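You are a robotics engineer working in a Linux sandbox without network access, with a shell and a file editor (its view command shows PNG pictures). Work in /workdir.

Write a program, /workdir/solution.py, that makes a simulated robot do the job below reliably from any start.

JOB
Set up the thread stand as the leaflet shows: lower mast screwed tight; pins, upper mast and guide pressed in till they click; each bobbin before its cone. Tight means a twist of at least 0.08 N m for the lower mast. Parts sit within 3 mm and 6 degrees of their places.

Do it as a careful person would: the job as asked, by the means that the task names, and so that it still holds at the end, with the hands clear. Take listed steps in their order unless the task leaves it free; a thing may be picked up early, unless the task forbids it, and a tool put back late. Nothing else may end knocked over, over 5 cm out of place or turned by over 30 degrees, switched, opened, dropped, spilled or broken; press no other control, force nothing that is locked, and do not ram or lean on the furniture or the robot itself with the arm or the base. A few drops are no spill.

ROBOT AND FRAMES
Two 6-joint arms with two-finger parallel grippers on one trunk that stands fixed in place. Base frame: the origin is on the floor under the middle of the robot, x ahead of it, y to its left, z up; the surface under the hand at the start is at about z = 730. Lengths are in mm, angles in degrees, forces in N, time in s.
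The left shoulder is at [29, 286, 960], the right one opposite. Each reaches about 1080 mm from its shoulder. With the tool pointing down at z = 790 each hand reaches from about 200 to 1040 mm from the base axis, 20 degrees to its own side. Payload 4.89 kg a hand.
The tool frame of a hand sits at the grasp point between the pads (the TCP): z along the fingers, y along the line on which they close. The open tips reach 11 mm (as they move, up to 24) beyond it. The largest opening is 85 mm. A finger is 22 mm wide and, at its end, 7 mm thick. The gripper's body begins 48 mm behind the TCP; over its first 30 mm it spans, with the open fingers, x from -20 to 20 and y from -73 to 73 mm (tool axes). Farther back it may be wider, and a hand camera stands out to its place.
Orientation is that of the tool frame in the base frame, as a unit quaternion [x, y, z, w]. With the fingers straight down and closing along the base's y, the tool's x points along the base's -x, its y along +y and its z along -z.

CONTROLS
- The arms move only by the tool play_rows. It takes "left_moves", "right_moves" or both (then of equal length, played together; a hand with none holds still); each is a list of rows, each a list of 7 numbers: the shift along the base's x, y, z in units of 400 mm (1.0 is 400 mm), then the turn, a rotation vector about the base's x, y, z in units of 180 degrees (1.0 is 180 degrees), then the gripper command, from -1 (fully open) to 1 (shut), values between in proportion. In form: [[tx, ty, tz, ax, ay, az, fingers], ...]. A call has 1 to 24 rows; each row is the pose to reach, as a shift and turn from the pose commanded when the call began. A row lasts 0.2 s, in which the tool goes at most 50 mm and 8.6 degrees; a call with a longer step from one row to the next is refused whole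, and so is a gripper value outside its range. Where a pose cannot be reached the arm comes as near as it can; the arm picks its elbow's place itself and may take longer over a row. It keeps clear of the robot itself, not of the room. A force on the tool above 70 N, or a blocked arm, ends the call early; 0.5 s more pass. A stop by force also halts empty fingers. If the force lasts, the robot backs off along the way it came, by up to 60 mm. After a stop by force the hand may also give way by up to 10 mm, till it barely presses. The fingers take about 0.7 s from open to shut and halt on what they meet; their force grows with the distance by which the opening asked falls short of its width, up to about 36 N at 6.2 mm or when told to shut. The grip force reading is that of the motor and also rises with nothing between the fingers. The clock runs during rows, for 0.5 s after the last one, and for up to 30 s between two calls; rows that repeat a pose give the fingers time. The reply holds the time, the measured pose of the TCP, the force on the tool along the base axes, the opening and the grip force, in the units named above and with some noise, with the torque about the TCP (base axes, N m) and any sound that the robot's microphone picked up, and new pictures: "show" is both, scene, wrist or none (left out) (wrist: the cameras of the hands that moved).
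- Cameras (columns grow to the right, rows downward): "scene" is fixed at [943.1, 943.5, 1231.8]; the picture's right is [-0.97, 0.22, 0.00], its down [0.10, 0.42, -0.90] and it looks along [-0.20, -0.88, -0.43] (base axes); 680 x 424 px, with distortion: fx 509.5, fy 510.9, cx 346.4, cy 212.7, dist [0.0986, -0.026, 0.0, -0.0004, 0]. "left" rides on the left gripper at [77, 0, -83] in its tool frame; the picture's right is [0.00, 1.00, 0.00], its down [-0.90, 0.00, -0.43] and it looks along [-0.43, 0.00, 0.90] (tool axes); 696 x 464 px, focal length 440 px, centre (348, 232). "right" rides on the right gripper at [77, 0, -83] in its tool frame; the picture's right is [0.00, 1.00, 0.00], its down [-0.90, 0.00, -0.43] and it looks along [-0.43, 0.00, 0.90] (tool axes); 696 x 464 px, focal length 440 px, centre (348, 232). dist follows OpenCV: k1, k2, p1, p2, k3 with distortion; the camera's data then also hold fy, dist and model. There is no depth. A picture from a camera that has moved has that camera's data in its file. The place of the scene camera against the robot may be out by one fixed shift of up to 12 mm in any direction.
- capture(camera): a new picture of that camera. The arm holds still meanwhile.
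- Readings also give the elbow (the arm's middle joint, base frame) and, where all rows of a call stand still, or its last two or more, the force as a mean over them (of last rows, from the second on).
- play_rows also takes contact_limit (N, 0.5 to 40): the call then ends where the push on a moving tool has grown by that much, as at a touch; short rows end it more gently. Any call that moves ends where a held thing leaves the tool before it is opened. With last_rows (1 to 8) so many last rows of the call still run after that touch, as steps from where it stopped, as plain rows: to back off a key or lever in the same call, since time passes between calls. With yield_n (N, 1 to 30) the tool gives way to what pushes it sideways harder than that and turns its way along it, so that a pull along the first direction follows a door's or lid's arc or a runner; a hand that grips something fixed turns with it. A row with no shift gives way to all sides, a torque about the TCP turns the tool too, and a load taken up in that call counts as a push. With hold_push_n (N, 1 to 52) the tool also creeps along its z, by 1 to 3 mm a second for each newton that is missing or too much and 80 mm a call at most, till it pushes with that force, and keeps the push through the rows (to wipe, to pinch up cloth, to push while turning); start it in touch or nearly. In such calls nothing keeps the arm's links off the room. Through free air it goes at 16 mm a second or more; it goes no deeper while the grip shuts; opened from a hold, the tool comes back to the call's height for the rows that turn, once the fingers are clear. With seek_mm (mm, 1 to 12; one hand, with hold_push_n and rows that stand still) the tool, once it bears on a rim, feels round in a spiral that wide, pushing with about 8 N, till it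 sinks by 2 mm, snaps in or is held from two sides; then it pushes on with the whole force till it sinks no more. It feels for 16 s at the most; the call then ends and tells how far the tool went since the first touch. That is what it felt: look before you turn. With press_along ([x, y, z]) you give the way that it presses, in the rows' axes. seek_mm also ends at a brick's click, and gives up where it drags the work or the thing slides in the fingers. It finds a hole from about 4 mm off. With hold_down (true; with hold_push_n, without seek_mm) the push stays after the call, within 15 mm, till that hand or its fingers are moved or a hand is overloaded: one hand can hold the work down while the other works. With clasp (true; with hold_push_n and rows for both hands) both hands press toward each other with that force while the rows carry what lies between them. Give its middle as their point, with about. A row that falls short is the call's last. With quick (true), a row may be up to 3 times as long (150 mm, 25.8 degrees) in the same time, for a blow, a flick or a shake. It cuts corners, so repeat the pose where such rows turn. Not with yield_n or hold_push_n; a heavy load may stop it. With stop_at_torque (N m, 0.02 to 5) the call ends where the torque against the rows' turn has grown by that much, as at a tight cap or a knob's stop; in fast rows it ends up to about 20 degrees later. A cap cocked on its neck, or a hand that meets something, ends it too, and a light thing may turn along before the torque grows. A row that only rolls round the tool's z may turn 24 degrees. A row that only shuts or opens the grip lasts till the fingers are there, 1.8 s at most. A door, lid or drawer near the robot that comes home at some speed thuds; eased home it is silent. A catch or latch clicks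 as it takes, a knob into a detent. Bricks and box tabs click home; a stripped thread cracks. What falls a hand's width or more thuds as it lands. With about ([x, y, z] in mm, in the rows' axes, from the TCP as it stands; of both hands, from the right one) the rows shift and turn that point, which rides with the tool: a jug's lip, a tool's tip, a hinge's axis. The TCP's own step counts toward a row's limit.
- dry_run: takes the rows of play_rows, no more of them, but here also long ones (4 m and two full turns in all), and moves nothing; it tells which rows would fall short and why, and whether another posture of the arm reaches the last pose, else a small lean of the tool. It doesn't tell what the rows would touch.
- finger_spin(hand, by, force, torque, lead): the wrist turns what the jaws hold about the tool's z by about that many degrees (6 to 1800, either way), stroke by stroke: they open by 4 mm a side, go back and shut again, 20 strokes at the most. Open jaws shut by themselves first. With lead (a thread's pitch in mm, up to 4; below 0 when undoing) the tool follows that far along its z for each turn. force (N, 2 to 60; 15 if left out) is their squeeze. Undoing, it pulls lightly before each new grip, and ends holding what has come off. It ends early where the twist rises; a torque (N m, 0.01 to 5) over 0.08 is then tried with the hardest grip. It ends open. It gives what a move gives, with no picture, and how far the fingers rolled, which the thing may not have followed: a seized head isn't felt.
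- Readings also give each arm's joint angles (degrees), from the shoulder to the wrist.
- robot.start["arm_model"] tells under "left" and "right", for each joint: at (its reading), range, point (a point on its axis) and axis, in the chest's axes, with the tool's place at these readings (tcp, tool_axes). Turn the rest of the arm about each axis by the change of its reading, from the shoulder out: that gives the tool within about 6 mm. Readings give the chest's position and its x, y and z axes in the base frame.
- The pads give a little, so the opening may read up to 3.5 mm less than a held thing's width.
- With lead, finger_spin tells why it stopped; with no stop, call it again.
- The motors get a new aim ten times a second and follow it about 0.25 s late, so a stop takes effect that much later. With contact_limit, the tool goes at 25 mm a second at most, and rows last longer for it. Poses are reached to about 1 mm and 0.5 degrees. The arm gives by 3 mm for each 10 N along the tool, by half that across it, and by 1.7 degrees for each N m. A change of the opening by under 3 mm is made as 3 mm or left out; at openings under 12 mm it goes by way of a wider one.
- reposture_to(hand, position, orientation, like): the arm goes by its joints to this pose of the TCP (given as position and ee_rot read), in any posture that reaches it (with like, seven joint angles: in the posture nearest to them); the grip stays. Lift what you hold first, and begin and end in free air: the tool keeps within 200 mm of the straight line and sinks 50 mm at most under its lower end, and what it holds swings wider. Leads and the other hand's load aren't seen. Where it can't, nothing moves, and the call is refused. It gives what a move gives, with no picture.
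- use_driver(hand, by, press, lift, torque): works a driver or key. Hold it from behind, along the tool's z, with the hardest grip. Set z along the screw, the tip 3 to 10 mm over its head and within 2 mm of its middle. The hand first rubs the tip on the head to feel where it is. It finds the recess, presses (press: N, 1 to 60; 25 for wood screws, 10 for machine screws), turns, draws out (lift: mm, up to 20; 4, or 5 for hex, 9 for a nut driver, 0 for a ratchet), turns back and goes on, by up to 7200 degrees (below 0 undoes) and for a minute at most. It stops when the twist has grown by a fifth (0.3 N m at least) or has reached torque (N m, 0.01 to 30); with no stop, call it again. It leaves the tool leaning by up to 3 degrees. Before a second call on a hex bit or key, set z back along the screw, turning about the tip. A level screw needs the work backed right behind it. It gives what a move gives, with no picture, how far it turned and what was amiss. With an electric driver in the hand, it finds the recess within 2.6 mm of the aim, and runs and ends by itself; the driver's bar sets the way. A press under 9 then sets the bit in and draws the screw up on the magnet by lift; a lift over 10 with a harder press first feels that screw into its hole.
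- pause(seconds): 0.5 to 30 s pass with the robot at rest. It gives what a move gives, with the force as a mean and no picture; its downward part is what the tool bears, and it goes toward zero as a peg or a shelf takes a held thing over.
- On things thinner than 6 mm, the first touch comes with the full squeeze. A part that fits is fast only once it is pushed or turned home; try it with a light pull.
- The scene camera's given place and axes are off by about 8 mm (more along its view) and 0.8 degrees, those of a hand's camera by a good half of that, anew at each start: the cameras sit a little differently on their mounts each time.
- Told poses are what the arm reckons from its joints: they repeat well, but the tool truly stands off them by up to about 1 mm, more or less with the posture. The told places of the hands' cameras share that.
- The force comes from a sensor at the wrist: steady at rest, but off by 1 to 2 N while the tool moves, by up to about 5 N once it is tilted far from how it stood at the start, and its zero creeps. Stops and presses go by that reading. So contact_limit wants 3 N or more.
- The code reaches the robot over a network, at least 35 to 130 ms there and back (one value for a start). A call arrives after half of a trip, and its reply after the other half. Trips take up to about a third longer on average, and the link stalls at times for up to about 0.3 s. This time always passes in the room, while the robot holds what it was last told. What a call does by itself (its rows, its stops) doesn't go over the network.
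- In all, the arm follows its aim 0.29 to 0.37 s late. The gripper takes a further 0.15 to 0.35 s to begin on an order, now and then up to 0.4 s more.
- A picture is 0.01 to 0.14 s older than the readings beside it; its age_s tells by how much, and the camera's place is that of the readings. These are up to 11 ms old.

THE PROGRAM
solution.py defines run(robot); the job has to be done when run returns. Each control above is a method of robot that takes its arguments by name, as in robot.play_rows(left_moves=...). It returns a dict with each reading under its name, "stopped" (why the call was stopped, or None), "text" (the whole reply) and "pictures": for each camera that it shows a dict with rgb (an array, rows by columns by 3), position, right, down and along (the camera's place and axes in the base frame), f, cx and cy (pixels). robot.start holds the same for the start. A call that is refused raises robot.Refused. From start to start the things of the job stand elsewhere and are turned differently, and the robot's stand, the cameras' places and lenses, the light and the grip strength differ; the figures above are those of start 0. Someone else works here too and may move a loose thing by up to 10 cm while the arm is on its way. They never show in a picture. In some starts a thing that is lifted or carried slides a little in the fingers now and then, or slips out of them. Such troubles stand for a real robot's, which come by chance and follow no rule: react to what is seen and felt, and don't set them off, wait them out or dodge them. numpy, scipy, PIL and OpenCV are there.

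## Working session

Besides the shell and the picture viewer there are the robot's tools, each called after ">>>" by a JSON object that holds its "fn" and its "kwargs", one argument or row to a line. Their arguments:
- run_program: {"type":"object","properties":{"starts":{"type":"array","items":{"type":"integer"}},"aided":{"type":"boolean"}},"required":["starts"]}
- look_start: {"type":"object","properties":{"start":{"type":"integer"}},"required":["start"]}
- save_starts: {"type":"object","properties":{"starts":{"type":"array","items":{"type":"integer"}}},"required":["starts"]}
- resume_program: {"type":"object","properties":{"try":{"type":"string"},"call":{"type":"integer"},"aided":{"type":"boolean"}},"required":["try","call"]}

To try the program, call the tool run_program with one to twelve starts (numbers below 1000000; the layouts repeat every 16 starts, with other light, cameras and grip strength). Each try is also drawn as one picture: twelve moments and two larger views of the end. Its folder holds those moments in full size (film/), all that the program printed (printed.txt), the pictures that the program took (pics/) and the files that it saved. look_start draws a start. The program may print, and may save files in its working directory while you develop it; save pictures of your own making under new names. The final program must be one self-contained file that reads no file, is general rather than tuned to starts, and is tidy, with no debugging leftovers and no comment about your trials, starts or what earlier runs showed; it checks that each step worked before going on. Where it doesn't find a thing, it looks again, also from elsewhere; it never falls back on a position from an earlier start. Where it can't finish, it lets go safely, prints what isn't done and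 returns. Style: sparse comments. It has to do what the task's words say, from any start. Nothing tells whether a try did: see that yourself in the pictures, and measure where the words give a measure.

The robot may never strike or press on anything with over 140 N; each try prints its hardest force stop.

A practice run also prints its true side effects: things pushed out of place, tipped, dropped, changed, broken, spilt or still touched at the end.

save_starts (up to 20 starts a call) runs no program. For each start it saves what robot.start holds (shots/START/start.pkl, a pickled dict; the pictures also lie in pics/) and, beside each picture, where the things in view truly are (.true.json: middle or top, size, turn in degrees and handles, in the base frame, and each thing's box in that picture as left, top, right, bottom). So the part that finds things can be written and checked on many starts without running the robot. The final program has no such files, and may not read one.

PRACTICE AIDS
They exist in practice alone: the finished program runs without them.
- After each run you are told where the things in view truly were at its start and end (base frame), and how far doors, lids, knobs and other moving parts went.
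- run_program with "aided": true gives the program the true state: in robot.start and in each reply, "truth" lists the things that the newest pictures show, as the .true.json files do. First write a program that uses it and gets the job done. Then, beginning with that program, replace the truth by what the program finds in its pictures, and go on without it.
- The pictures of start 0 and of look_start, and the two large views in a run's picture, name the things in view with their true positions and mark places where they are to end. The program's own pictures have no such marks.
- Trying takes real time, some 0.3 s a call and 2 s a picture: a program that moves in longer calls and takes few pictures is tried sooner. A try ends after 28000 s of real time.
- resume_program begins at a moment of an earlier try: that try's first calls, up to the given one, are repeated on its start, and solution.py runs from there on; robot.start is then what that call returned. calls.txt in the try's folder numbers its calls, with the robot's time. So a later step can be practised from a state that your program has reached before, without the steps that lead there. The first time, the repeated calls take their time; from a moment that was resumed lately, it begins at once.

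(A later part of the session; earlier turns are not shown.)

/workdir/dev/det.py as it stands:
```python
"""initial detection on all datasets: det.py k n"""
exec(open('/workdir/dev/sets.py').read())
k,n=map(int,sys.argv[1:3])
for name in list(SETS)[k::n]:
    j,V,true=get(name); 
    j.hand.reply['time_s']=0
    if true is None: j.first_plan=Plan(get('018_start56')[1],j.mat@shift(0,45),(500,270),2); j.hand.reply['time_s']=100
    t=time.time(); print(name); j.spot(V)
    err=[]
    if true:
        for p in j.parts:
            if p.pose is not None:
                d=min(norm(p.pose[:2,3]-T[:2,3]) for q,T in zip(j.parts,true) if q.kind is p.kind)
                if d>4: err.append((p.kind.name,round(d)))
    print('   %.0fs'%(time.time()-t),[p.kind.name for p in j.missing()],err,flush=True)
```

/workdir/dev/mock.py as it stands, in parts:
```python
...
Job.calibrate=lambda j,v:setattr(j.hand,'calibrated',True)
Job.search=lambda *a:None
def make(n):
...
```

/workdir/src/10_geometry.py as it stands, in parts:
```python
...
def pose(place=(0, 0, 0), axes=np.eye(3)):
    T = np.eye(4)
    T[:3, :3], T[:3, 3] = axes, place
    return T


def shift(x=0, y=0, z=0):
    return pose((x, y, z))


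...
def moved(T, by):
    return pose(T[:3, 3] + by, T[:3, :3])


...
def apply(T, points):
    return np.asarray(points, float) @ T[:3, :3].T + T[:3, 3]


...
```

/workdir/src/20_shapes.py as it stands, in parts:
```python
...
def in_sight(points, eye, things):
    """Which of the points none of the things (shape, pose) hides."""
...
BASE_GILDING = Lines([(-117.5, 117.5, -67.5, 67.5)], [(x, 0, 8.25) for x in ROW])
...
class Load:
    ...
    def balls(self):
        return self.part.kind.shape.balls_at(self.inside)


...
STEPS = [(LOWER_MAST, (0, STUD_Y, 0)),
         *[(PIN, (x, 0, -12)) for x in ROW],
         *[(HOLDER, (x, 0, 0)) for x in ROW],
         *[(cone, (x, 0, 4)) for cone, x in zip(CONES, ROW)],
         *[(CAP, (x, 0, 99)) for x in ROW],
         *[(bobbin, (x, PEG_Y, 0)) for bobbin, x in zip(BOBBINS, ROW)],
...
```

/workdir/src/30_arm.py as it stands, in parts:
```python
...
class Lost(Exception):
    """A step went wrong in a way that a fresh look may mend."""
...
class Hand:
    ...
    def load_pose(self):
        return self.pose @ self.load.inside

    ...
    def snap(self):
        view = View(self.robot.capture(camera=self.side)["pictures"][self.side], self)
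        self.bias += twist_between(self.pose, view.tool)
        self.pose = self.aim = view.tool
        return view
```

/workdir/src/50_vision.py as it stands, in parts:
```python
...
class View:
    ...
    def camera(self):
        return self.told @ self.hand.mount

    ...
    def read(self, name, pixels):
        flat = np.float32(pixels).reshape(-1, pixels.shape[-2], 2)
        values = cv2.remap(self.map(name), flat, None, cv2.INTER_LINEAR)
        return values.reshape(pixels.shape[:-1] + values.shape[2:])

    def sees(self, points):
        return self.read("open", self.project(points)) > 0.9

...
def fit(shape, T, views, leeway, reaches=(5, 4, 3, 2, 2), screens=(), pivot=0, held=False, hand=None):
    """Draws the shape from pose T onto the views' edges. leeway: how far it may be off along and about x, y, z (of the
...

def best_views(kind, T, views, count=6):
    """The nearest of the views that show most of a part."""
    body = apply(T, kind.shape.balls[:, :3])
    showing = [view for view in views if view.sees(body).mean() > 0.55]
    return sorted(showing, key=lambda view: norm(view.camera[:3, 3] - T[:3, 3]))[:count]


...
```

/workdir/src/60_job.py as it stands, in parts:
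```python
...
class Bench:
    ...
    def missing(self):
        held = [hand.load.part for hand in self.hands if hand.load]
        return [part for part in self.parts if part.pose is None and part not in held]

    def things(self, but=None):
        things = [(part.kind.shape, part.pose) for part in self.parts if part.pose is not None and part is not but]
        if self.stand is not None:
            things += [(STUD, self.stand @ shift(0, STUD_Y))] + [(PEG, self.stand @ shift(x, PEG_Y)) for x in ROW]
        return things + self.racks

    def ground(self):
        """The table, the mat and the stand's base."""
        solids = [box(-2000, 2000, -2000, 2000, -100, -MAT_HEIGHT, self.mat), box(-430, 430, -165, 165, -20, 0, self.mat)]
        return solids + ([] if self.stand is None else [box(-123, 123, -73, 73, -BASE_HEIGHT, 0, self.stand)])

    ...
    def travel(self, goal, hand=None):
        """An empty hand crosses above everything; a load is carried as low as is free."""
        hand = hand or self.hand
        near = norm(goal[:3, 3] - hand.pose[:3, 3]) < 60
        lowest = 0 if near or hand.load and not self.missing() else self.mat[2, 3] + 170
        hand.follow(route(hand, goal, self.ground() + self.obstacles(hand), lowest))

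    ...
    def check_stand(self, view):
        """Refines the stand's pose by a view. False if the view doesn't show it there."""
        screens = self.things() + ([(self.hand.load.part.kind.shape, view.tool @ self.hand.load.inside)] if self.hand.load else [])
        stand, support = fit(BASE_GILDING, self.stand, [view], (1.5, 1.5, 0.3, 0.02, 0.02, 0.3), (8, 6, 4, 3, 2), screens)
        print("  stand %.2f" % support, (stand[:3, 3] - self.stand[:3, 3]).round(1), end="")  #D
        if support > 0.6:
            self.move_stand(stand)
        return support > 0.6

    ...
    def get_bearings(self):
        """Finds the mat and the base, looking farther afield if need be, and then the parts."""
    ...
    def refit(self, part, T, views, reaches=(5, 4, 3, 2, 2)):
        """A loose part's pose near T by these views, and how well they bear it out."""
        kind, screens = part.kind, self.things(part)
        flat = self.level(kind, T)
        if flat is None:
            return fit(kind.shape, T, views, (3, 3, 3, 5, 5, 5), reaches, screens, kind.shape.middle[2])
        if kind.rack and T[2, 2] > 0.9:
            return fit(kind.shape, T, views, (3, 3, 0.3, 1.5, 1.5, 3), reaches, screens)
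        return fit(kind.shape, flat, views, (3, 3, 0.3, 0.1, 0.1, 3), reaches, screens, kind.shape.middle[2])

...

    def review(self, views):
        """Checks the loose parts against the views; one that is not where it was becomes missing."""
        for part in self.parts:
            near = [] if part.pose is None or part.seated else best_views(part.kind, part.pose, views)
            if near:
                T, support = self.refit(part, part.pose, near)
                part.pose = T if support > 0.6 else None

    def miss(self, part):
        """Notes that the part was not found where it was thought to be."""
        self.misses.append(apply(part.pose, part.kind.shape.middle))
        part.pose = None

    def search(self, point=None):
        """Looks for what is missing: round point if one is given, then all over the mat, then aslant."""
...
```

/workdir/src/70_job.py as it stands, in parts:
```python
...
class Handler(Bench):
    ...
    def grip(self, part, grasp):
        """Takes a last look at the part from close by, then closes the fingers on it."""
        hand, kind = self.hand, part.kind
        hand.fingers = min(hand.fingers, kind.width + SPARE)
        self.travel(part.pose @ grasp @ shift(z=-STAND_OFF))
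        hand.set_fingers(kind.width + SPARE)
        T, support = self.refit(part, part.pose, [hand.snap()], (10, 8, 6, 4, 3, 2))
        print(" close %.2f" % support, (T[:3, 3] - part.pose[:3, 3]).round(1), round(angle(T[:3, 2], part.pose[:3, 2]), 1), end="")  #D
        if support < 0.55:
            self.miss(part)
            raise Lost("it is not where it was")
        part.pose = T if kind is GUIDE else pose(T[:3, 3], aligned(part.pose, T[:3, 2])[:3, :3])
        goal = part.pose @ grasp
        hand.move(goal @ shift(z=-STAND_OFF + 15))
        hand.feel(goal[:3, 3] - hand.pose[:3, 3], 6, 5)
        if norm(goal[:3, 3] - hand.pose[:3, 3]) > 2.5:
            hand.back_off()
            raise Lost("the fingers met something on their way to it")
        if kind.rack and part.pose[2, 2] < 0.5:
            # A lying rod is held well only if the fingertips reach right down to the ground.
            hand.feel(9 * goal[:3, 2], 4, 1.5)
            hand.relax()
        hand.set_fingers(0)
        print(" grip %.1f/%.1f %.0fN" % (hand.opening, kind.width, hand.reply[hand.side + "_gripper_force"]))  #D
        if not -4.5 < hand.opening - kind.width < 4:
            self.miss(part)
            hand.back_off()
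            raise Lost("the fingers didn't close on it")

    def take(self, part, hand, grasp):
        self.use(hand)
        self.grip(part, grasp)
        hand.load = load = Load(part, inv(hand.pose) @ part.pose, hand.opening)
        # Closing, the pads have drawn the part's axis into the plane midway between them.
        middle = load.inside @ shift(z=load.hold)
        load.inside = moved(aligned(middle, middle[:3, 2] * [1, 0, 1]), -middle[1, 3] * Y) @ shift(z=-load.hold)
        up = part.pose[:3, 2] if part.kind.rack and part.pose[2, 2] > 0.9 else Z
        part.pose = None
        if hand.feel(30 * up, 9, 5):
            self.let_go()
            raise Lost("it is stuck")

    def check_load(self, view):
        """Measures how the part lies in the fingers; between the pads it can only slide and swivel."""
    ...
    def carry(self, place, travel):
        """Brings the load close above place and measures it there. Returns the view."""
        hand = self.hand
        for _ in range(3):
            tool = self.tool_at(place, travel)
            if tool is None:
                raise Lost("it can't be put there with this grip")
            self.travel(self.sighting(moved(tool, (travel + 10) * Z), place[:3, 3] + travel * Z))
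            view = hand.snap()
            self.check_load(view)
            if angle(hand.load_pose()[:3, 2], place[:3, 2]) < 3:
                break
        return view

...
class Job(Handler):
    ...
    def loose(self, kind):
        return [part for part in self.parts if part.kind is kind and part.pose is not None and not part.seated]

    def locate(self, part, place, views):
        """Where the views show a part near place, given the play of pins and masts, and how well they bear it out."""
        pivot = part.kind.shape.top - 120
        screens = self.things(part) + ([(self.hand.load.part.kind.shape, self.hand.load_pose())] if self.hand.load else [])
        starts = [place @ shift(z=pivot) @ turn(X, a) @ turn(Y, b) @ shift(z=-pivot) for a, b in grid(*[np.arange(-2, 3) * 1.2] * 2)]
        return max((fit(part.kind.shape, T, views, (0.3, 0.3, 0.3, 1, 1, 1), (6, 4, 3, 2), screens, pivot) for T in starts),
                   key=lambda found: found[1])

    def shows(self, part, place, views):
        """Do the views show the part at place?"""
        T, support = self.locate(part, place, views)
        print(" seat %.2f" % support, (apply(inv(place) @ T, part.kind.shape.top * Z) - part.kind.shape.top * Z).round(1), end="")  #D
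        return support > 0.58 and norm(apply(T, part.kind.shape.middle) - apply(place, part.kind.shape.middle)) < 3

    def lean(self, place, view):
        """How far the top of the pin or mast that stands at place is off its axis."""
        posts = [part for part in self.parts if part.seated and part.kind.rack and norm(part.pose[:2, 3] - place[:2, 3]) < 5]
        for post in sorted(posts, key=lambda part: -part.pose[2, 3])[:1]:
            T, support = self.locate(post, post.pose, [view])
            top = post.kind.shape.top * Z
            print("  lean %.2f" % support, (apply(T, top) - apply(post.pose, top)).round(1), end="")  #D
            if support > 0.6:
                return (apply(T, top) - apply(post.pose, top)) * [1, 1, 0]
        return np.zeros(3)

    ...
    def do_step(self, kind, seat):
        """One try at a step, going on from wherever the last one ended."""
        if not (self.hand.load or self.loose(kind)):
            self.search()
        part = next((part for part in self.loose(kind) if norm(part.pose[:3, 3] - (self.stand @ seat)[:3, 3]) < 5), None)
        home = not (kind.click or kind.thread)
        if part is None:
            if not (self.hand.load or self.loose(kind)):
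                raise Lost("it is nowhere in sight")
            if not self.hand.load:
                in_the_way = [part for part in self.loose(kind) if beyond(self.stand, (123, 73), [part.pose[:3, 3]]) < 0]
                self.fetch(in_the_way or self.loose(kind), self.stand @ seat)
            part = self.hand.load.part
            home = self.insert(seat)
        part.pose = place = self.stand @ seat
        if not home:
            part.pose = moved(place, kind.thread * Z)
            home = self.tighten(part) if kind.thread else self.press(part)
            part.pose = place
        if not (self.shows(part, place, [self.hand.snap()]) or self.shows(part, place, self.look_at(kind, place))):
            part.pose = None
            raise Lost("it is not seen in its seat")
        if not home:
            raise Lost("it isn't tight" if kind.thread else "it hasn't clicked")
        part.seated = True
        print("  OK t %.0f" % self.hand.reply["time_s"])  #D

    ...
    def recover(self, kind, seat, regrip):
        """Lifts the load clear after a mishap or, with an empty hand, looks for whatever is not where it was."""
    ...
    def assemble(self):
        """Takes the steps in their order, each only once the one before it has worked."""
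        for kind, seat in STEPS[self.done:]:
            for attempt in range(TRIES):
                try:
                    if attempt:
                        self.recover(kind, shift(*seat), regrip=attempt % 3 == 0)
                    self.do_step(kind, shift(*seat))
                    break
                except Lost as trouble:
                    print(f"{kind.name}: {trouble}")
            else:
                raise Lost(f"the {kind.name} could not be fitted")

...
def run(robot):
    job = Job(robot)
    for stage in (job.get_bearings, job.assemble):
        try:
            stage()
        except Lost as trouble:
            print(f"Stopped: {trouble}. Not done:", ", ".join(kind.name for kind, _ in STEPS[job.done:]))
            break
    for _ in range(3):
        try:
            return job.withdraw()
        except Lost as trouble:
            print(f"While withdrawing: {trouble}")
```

View /workdir/pics/a.png

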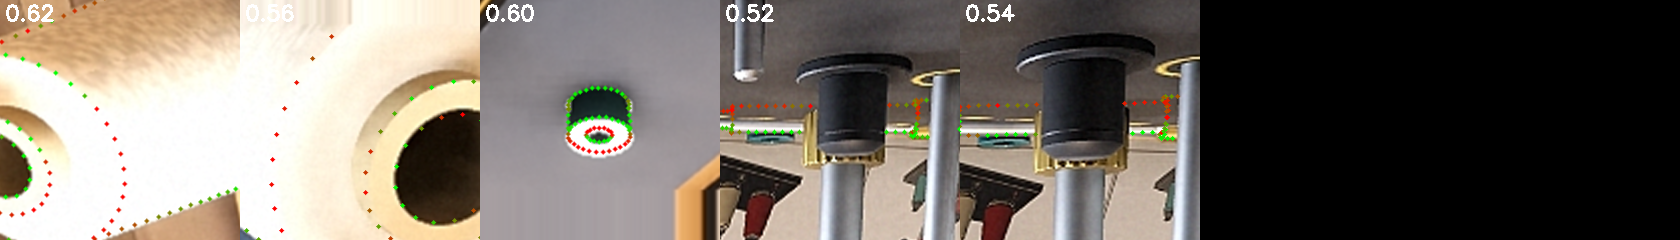

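```bash
cd /workdir && python3 - <<'E'
def sub(f,a,b,n=1):
    s=open(f).read(); assert s.count(a)==n,(f,a,s.count(a)); open(f,'w').write(s.replace(a,b))
sub('src/50_vision.py','''def best_views(kind, T, views, count=6):
    """The nearest of the views that show most of a part."""
    body = apply(T, kind.shape.balls[:, :3])
    showing = [view for view in views if view.sees(body).mean() > 0.55]
    return sorted(showing, key=lambda view: norm(view.camera[:3, 3] - T[:3, 3]))[:count]
''','''def best_views(kind, T, views, screens=(), share=0.55):
    """The nearest six of the views that show at least this share of a part."""
    body = apply(T, kind.shape.balls[:, :3])
    showing = [view for view in views if view.sees(body).mean() > share
               and np.mean(view.sees(body) & in_sight(body, view.camera[:3, 3], screens)) > share]
    return sorted(showing, key=lambda view: norm(view.camera[:3, 3] - T[:3, 3]))[:6]
''')
sub('src/60_job.py','''    def ground(self):''','''    def screens(self, but=None):
        """What may hide something from the camera."""
        load = self.hand.load
        return self.things(but) + ([(load.part.kind.shape, self.hand.load_pose())] if load else [])

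    def ground(self):''')
sub('src/60_job.py','''        screens = self.things() + ([(self.hand.load.part.kind.shape, view.tool @ self.hand.load.inside)] if self.hand.load else [])
        stand, support = fit(BASE_GILDING, self.stand, [view], (1.5, 1.5, 0.3, 0.02, 0.02, 0.3), (8, 6, 4, 3, 2), screens)
''','''        stand, support = fit(BASE_GILDING, self.stand, [view], (1.5, 1.5, 0.3, 0.02, 0.02, 0.3), (8, 6, 4, 3, 2), self.screens())
''')
sub('src/60_job.py','kind, screens = part.kind, self.things(part)','kind, screens = part.kind, self.screens(part)')
sub('src/70_job.py','''        screens = self.things(part) + ([(self.hand.load.part.kind.shape, self.hand.load_pose())] if self.hand.load else [])
''','''        screens = self.screens(part)
''')
sub('src/60_job.py','''    def review(self, views):
        """Checks the loose parts against the views; one that is not where it was becomes missing."""
        for part in self.parts:
            near = [] if part.pose is None or part.seated else best_views(part.kind, part.pose, views)
            if near:
                T, support = self.refit(part, part.pose, near)
                part.pose = T if support > 0.6 else None
''','''    def review(self, views, but=None):
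        """Checks the loose parts against the views; one that is not where it was becomes missing."""
        for part in self.parts:
            if part.pose is None or part.seated or part is but:
                continue
            if near := best_views(part.kind, part.pose, views, self.screens(part), 0.7):
                T, support = self.refit(part, part.pose, near, (6, 4, 3, 2, 2))
                if support < 0.51:
                    print("  GONE", part.kind.name, round(support, 2), apply(inv(self.mat), part.pose[:3, 3]).round())  #D
                    self.miss(part)
                elif len(near) > 1:
                    part.pose = T

    def glance(self, but=None):
        """A view from where the hand is, which also shows whether any other part has been moved."""
        view = self.hand.snap()
        self.review([view], but)
        return view
''')
sub('src/60_job.py','''        """An empty hand crosses above everything; a load is carried as low as is free."""
        hand = hand or self.hand
        near = norm(goal[:3, 3] - hand.pose[:3, 3]) < 60
        lowest = 0 if near or hand.load and not self.missing() else self.mat[2, 3] + 170
''','''        """An empty hand crosses above everything; a load goes as low as is free, unless a part is unaccounted for."""
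        hand = hand or self.hand
        lowest = self.mat[2, 3] + 170
        if norm(goal[:3, 3] - hand.pose[:3, 3]) < 60:
            lowest = 0
        elif hand.load:
            lowest = self.mat[2, 3] + 110 + hand.load.hold if self.missing() else 0
''')
sub('src/70_job.py','self.refit(part, part.pose, [hand.snap()], (10, 8, 6, 4, 3, 2))','self.refit(part, part.pose, [self.glance(part)], (10, 8, 6, 4, 3, 2))')
sub('src/70_job.py','''            raise Lost("it is stuck")
''','''            raise Lost("it is stuck")
        self.glance()
''')
sub('src/70_job.py','''            view = hand.snap()
            self.check_load(view)
''','''            view = self.glance()
            self.check_load(view)
''')
sub('src/70_job.py','self.shows(part, place, [self.hand.snap()])','self.shows(part, place, [self.glance(part)])')
sub('src/70_job.py','''        if not (self.hand.load or self.loose(kind)):
            self.search()
''','')
sub('src/70_job.py','''                    if attempt:
                        self.recover(kind, shift(*seat), regrip=attempt % 3 == 0)
''','''                    if attempt:
                        self.recover(kind, shift(*seat), regrip=attempt % 3 == 0)
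                    elif self.missing():
                        self.search(self.misses[-1] if self.misses else None)
''')
sub('src/70_job.py','if part.seated and part.kind.rack and norm','if part.seated and part.kind.click and norm')
sub('src/70_job.py','''    for stage in (job.get_bearings, job.assemble):
        try:
            stage()
        except Lost as trouble:
            print(f"Stopped: {trouble}. Not done:", ", ".join(kind.name for kind, _ in STEPS[job.done:]))
            break
''','''    try:
        job.get_bearings()
        job.assemble()
    except Lost as trouble:
        print(f"Stopped: {trouble}. Not done:", ", ".join(kind.name for kind, _ in STEPS[job.done:]))
''')
sub('dev/mock.py','Job.search=lambda *a:None','Job.search=Job.review=Job.find_stand=lambda *a:None')
E
grep -n "def recover" -A 20 src/70_job.py
cat runs/010_start47/printed.txt | tail -8
```

```text
343:    def recover(self, kind, seat, regrip):
344-        """Lifts the load clear after a mishap or, with an empty hand, looks for whatever is not where it was."""
345-        hand, place = self.hand, self.stand @ seat
346-        point = hand.pose[:3, 3] * [1, 1, 0] + self.mat[2, 3] * Z
347-        at_seat = norm(point[:2] - place[:2, 3]) < 40
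348-        hand.relax()
349-        if hand.load:
350-            hand.feel(max(place[2, 3] + kind.travel + 10 - hand.load_pose()[2, 3] if at_seat else 0, 10) * Z, 12, 5)
351-            if regrip:
352-                self.get_rid()
353-            return
354-        hand.set_fingers(max(hand.opening, kind.width + SPARE))
355-        for part in self.missing():
356-            if part.kind is kind and at_seat and self.shows(part, place, self.look_at(kind, place)):
357-                part.pose = place
358-                return
359-        self.search(point)
360-
361-    def assemble(self):
362-        """Takes the steps in their order, each only once the one before it has worked."""
363-        for kind, seat in STEPS[self.done:]:
base 0.07 rough [  75. -300.  -16.] mat [-330.   93.  -15.]
calib right 6 0.02 [ 6.905e-01  9.780e-01 -4.112e-01 -1.500e-03  1.100e-03 -3.000e-04] [ 331.49 -382.64  756.95] -29.3
mat 0.1 [-333.3   98.2  -14.2] -60.52 15
real 70 s, cpu 8 s
```

```bash
cd /workdir && ls && wc -l src/*.py && ls runs | tail -30
```

```text
dev
pics
runs
shots
solution.py
src
start0
   74 src/10_geometry.py
  198 src/20_shapes.py
  184 src/30_arm.py
  106 src/40_room.py
  244 src/50_vision.py
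  280 src/60_job.py
  397 src/70_job.py
 1483 total
002_start0
004_start0
005_start0
006_start0
007_start13
007_start4
008_start1
008_start13
009_start1
010_start32
010_start34
010_start35
010_start37
010_start38
010_start40
010_start42
010_start43
010_start44
010_start47
011_start0
012_start0
013_start0
014_start0
015_start1
016_start13
017_start49
018_start54
018_start56
019_start56
020_start56
```

```bash
cd /workdir && cat src/10_geometry.py src/20_shapes.py
```

```text
"""Sets up the thread stand in the leaflet's order, by sight (hand cameras), touch and sound.

Lengths are in mm and angles in degrees. Poses are 4 x 4 matrices. The stand's frame lies on top of
its base, x along the row of pins and y towards the mast. A part's frame lies at its foot, z up.
"""
from dataclasses import dataclass

import cv2
import numpy as np
from numpy.linalg import inv, norm
from scipy.spatial.transform import Rotation

X, Y, Z = np.eye(3)


def unit(v):
    return v / np.maximum(norm(v, axis=-1, keepdims=True), 1e-9)


def pose(place=(0, 0, 0), axes=np.eye(3)):
    T = np.eye(4)
    T[:3, :3], T[:3, 3] = axes, place
    return T


def shift(x=0, y=0, z=0):
    return pose((x, y, z))


def turn(axis, degrees):
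    return pose(axes=Rotation.from_rotvec(np.radians(degrees) * np.asarray(axis)).as_matrix())


def moved(T, by):
    return pose(T[:3, 3] + by, T[:3, :3])


def twisted(T, twist):
    """T shifted by twist[:3] and turned about its own origin by twist[3:] (radians)."""
    return pose(T[:3, 3] + twist[:3], Rotation.from_rotvec(twist[3:]).as_matrix() @ T[:3, :3])


def twist_between(A, B):
    return np.r_[B[:3, 3] - A[:3, 3], Rotation.from_matrix(B[:3, :3] @ A[:3, :3].T).as_rotvec()]


def apply(T, points):
    return np.asarray(points, float) @ T[:3, :3].T + T[:3, 3]


def angle(a, b):
    return np.degrees(np.arctan2(norm(np.cross(a, b)), np.dot(a, b)))


def heading(v):
    return np.degrees(np.arctan2(v[1], v[0]))


def wrap(degrees):
    return (degrees + 180) % 360 - 180


def aligned(T, axis):
    """T turned the shortest way so that its z lies along axis."""
    return twisted(T, np.r_[0, 0, 0, unit(np.cross(T[:3, 2], axis)) * np.radians(angle(T[:3, 2], axis))])


def grid(*axes):
    return np.stack(np.meshgrid(*axes, indexing="ij"), -1).reshape(-1, len(axes)).astype(float)


SPINS = np.array([turn(Z, spin) for spin in range(0, 360, 15)])


# ---------------------------------------------------------------- the parts

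class Turned:
    """A body of revolution. profile: (radius, height) from foot to top; rims: the circles that show as edges."""

    def __init__(self, profile, rims=(), place=np.eye(4)):
        self.radii, self.heights = np.array(profile, float).T
        self.rims, self.place, self.back = rims, place, inv(place)
        self.walls = [(a, b) for a, b in zip(profile, profile[1:]) if b[1] > a[1]]
        self.levels = np.concatenate([np.linspace(a[1] + 0.3, b[1] - 0.3, 4) for a, b in self.walls])

    def hides(self, points, eye):
        """Tries each line of sight at some levels and where it passes nearest to the axis."""
        points = apply(self.back, points)
        ray = apply(self.back, eye) - points + 1e-6
        nearest = -np.sum((points * ray)[:, :2], 1) / np.sum(ray[:, :2] ** 2, 1)
        f = np.clip(np.c_[nearest, (self.levels - points[:, 2:]) / ray[:, 2:]], 0, 1)
        x, y, z = points.T[..., None] + f * ray.T[..., None]
        inside = np.hypot(x, y) < np.interp(z, self.heights, self.radii, 0, 0) - 0.3
        return np.any(inside & (f * norm(ray, axis=1)[:, None] > 0.8), 1)

    def outline(self, eye):
        """Points on the rims and flanks as seen from eye, and the edges' directions there."""
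        eye = apply(inv(self.place), eye)
        near = unit(eye * [1, 1, 0] + 1e-6 * X)
        across = np.cross(Z, near)
        points, ways = [np.zeros((0, 3))], [np.zeros((0, 3))]
        for r, z in self.rims:
            t = np.linspace(0, 2 * np.pi, int(np.clip(3 * r, 16, 40)), endpoint=False)[:, None]
            points.append(z * Z + r * (np.cos(t) * near + np.sin(t) * across))
            ways.append(np.cos(t) * across - np.sin(t) * near)
        for (r0, z0), (r1, z1) in self.walls:
            cos = (r0 + (r1 - r0) * (eye[2] - z0) / (z1 - z0)) / max(eye @ near, 1e-3)
            count = int(min((z1 - z0) * unit(eye - z0 * Z) @ near / 2, 20))
            for side in (-1, 1) if count > 1 and abs(cos) < 0.9 else ():
                out = cos * near + side * np.sqrt(1 - cos ** 2) * across
                way = (z1 - z0) * Z + (r1 - r0) * out
                points.append(z0 * Z + r0 * out + np.linspace(0, 1, count + 2)[1:-1, None] * way)
                ways.append(np.tile(unit(way), (count, 1)))
        return apply(self.place, np.vstack(points)), np.vstack(ways) @ self.place[:3, :3].T

    def solids(self):
        for (r0, z0), (r1, z1) in self.walls:
            cuts = np.linspace(0, 1, 1 + max(1, int(np.ceil(abs(r1 - r0) / 2.5))))
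            for f0, f1 in zip(cuts, cuts[1:]):
                r = max(r0 + f0 * (r1 - r0), r0 + f1 * (r1 - r0))
                yield self.place @ shift(z=z0 + (f0 + f1) / 2 * (z1 - z0)), (r, 0, (f1 - f0) * (z1 - z0) / 2)


class Lines:
    """Flat rectangles (left, right, front, back) and circles (x, y, radius) in the plane z = 0."""

    def __init__(self, rectangles=(), circles=(), spacing=6):
        points, ways = [], []
        for x0, x1, y0, y1 in rectangles:
            for way, line in ((X, grid(np.arange(x0 + 12, x1 - 11, spacing), [y0, y1], [0])),
                              (Y, grid([x0, x1], np.arange(y0 + 12, y1 - 11, spacing), [0]))):
                points.append(line)
                ways.append(np.tile(way, (len(line), 1)))
        t = np.linspace(0, 2 * np.pi, 20, endpoint=False)[:, None]
        for x, y, r in circles:
            points.append([x, y, 0] + r * (np.cos(t) * X + np.sin(t) * Y))
            ways.append(np.cos(t) * Y - np.sin(t) * X)
        self.points, self.ways = np.vstack(points), np.vstack(ways)

    def outline(self, eye):
        return self.points, self.ways


class Shape:
    def __init__(self, *pieces):
        self.pieces = pieces
        self.solids = [solid for piece in pieces for solid in piece.solids()]
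        balls = []
        for place, (r, _, half) in self.solids:
            ring = [(0, 0)] if r < 8 else [(r - 3) * turn(Z, a)[:2, 0] for a in range(0, 360, 45)]
            for z in np.linspace(-half, half, 2 + int(half / 5)) * max(0, 1 - 3 / half):
                balls += [[*apply(place, [x, y, z]), min(r, 3)] for x, y in ring]
        self.balls = np.array(balls)
        self.middle = self.balls[:, :3].mean(0)
        self.size = norm(self.balls[:, :3] - self.middle, axis=1).max() + 3
        self.top = pieces[0].heights[-1]

    def balls_at(self, T):
        return np.c_[apply(T, self.balls[:, :3]), self.balls[:, 3]]

    def outline(self, eye):
        points, ways = map(np.vstack, zip(*(piece.outline(eye) for piece in self.pieces)))
        shown = ~np.any([piece.hides(points, eye) for piece in self.pieces], 0)
        return points[shown], ways[shown]


def in_sight(points, eye, things):
    """Which of the points none of the things (shape, pose) hides."""
    shown, rays = np.ones(len(points), bool), unit(points - eye)
    for shape, T in things:
        if len(points) and norm(np.cross(rays, apply(T, shape.middle) - eye), axis=1).min() < shape.size:
            back = inv(T)
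            for piece in shape.pieces:
                shown &= ~piece.hides(apply(back, points), apply(back, eye))
    return shown


def solids_of(things):
    return [(T @ place, half) for shape, T in things for place, half in shape.solids]


def box(x0, x1, y0, y1, z0, z1, frame=np.eye(4)):
    """A solid is a pose and half sizes; a half size of zero in y makes it a cylinder."""
    return frame @ shift((x0 + x1) / 2, (y0 + y1) / 2, (z0 + z1) / 2), ((x1 - x0) / 2, (y1 - y0) / 2, (z1 - z0) / 2)


ROW, STUD_Y, PEG_Y = (-80, 0, 80), 54, -52
BASE_HEIGHT, MAT_HEIGHT, TABLE_Z = 16, 8.5, 730
BASE_GILDING = Lines([(-117.5, 117.5, -67.5, 67.5)], [(x, 0, 8.25) for x in ROW])
MAT_EDGES = Lines([(-422, 422, -157, 157)], spacing=12)
STUD = Shape(Turned([(4, 0), (4, 13.5)], [(3.3, 13.5)]))
PEG = Shape(Turned([(2.7, 0), (2.7, 15)], [(2.3, 15)]))
CUP = Shape(Turned([(11, 0), (11, 19)], [(11, 19)]))
RED, CREAM, TEAL = (-0.55, 0.9, -0.18), (0.45, 0.16, -0.25), (0.1, -0.43, -0.15)
WHITE, BLACK, STEEL, BRASSY = (0.5, 0.12, -0.15), (-0.75, 0.18, -0.15), (0, 0.15, -0.12), (0, 0.17, -0.3)


@dataclass(eq=False)
class Kind:
    name: str
    shape: Shape
    colour: tuple       # log green, log red/green and log blue/green, less those of the mat
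    hold: float         # the height on its axis at which it is gripped
    depth: float        # how far the fingertips go beyond that
    lying: float        # its tilt when it lies on its side
    travel: float       # how far it slides from first touch to its seat
    click: float = 0    # the push that snaps it in, if it snaps
    rack: Shape = None  # what it is stored in or on
    thread: float = 0   # how much of the travel is made by screwing

    @property
    def width(self):
        body = self.shape.pieces[0]
        return 2 * np.interp(self.hold - self.depth, body.heights, body.radii)


@dataclass(eq=False)
class Part:
    kind: Kind
    pose: np.ndarray = None     # None while it is held or missing
    seated: bool = False


@dataclass
class Load:
    part: Part
    inside: np.ndarray          # the part's pose in the tool frame
    width: float

    @property
    def hold(self):
        """The height on the part's axis that is nearest to the pads."""
        return apply(inv(self.inside), 14 * Z)[2]

    def balls(self):
        return self.part.kind.shape.balls_at(self.inside)


CONE = Shape(Turned([(23, 0), (27.1, 10), (17.5, 88.2), (8.7, 89), (8.7, 95)], [(27.1, 10), (17.5, 88.2), (8.7, 95), (5.5, 95)]))
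BOBBIN = Shape(Turned([(9.75, 0), (9.75, 11.2)], [(9.75, 1), (9.75, 10.9), (4, 10.9)]))
LOWER_MAST = Kind("lower mast", Shape(Turned([(12.7, 0), (12.7, 16), (7, 16), (7, 100)], [(12.7, 0), (12.7, 16), (7, 16), (7, 100), (4.3, 100)])),
                  BRASSY, hold=82, depth=12, lying=93.5, travel=13.5, rack=STUD, thread=4)
PIN = Kind("pin", Shape(Turned([(4, 0), (4, 124.7), (2.7, 126)], [(3.9, 0.5), (4, 124.7), (2.7, 126)])),
           STEEL, hold=112, depth=10, lying=90, travel=12, click=21, rack=CUP)
HOLDER = Kind("cone holder", Shape(Turned([(24, 0), (24, 3), (15, 3), (11.5, 40)], [(24, 0), (24, 3), (4.1, 40)])),
              WHITE, hold=30, depth=8, lying=109, travel=114)
CONES = [Kind(f"{name} cone", CONE, colour, hold=70, depth=12, lying=97, travel=110)
         for name, colour in (("red", RED), ("cream", CREAM), ("teal", TEAL))]
CAP = Kind("cap", Shape(Turned([(14, 0), (14, 2.5), (8.4, 2.5), (8.4, 19), (4, 21)], [(14, 0), (14, 2.5), (8.4, 19)])),
           BLACK, hold=12, depth=6, lying=109, travel=15)
BOBBINS = [Kind(f"{name} bobbin", BOBBIN, colour, hold=6, depth=3.5, lying=90, travel=15)
           for name, colour in (("red", RED), ("cream", CREAM), ("teal", TEAL))]
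UPPER_MAST = Kind("upper mast", Shape(Turned([(3.9, 0), (3.9, 20), (6.9, 20), (6.9, 32), (5, 32), (5, 104), (3.4, 104), (3.4, 115), (2.3, 116)],
                                             [(3.9, 1), (6.9, 20), (6.9, 32), (5, 32), (5, 104), (3.4, 115), (2.3, 116)])),
                  STEEL, hold=90, depth=10, lying=91.4, travel=19, click=24, rack=CUP)
GUIDE = Kind("guide", Shape(Turned([(8.2, 0), (8.2, 16), (4, 18)], [(8.2, 16)]),
                            Turned([(1.5, 8), (1.5, 45)], place=shift(z=1.5) @ turn(X, 90)),
                            *[Turned([(1.5, 9), (1.5, 71)], place=shift(0, -54, 1.5) @ turn(Y, a)) for a in (90, -90)],
                            *[Turned([(8.8, 0), (8.8, 3)], [(8.8, 3), (4.2, 3)], shift(x, -54)) for x in ROW]),
             (0.3, 0.12, -0.12), hold=11, depth=6, lying=165, travel=12, click=30)

# The leaflet's steps: what goes where in the stand's frame.
STEPS = [(LOWER_MAST, (0, STUD_Y, 0)),
         *[(PIN, (x, 0, -12)) for x in ROW],
         *[(HOLDER, (x, 0, 0)) for x in ROW],
         *[(cone, (x, 0, 4)) for cone, x in zip(CONES, ROW)],
         *[(CAP, (x, 0, 99)) for x in ROW],
         *[(bobbin, (x, PEG_Y, 0)) for bobbin, x in zip(BOBBINS, ROW)],
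         (UPPER_MAST, (0, STUD_Y, 81)),
         (GUIDE, (0, STUD_Y, 185))]
```

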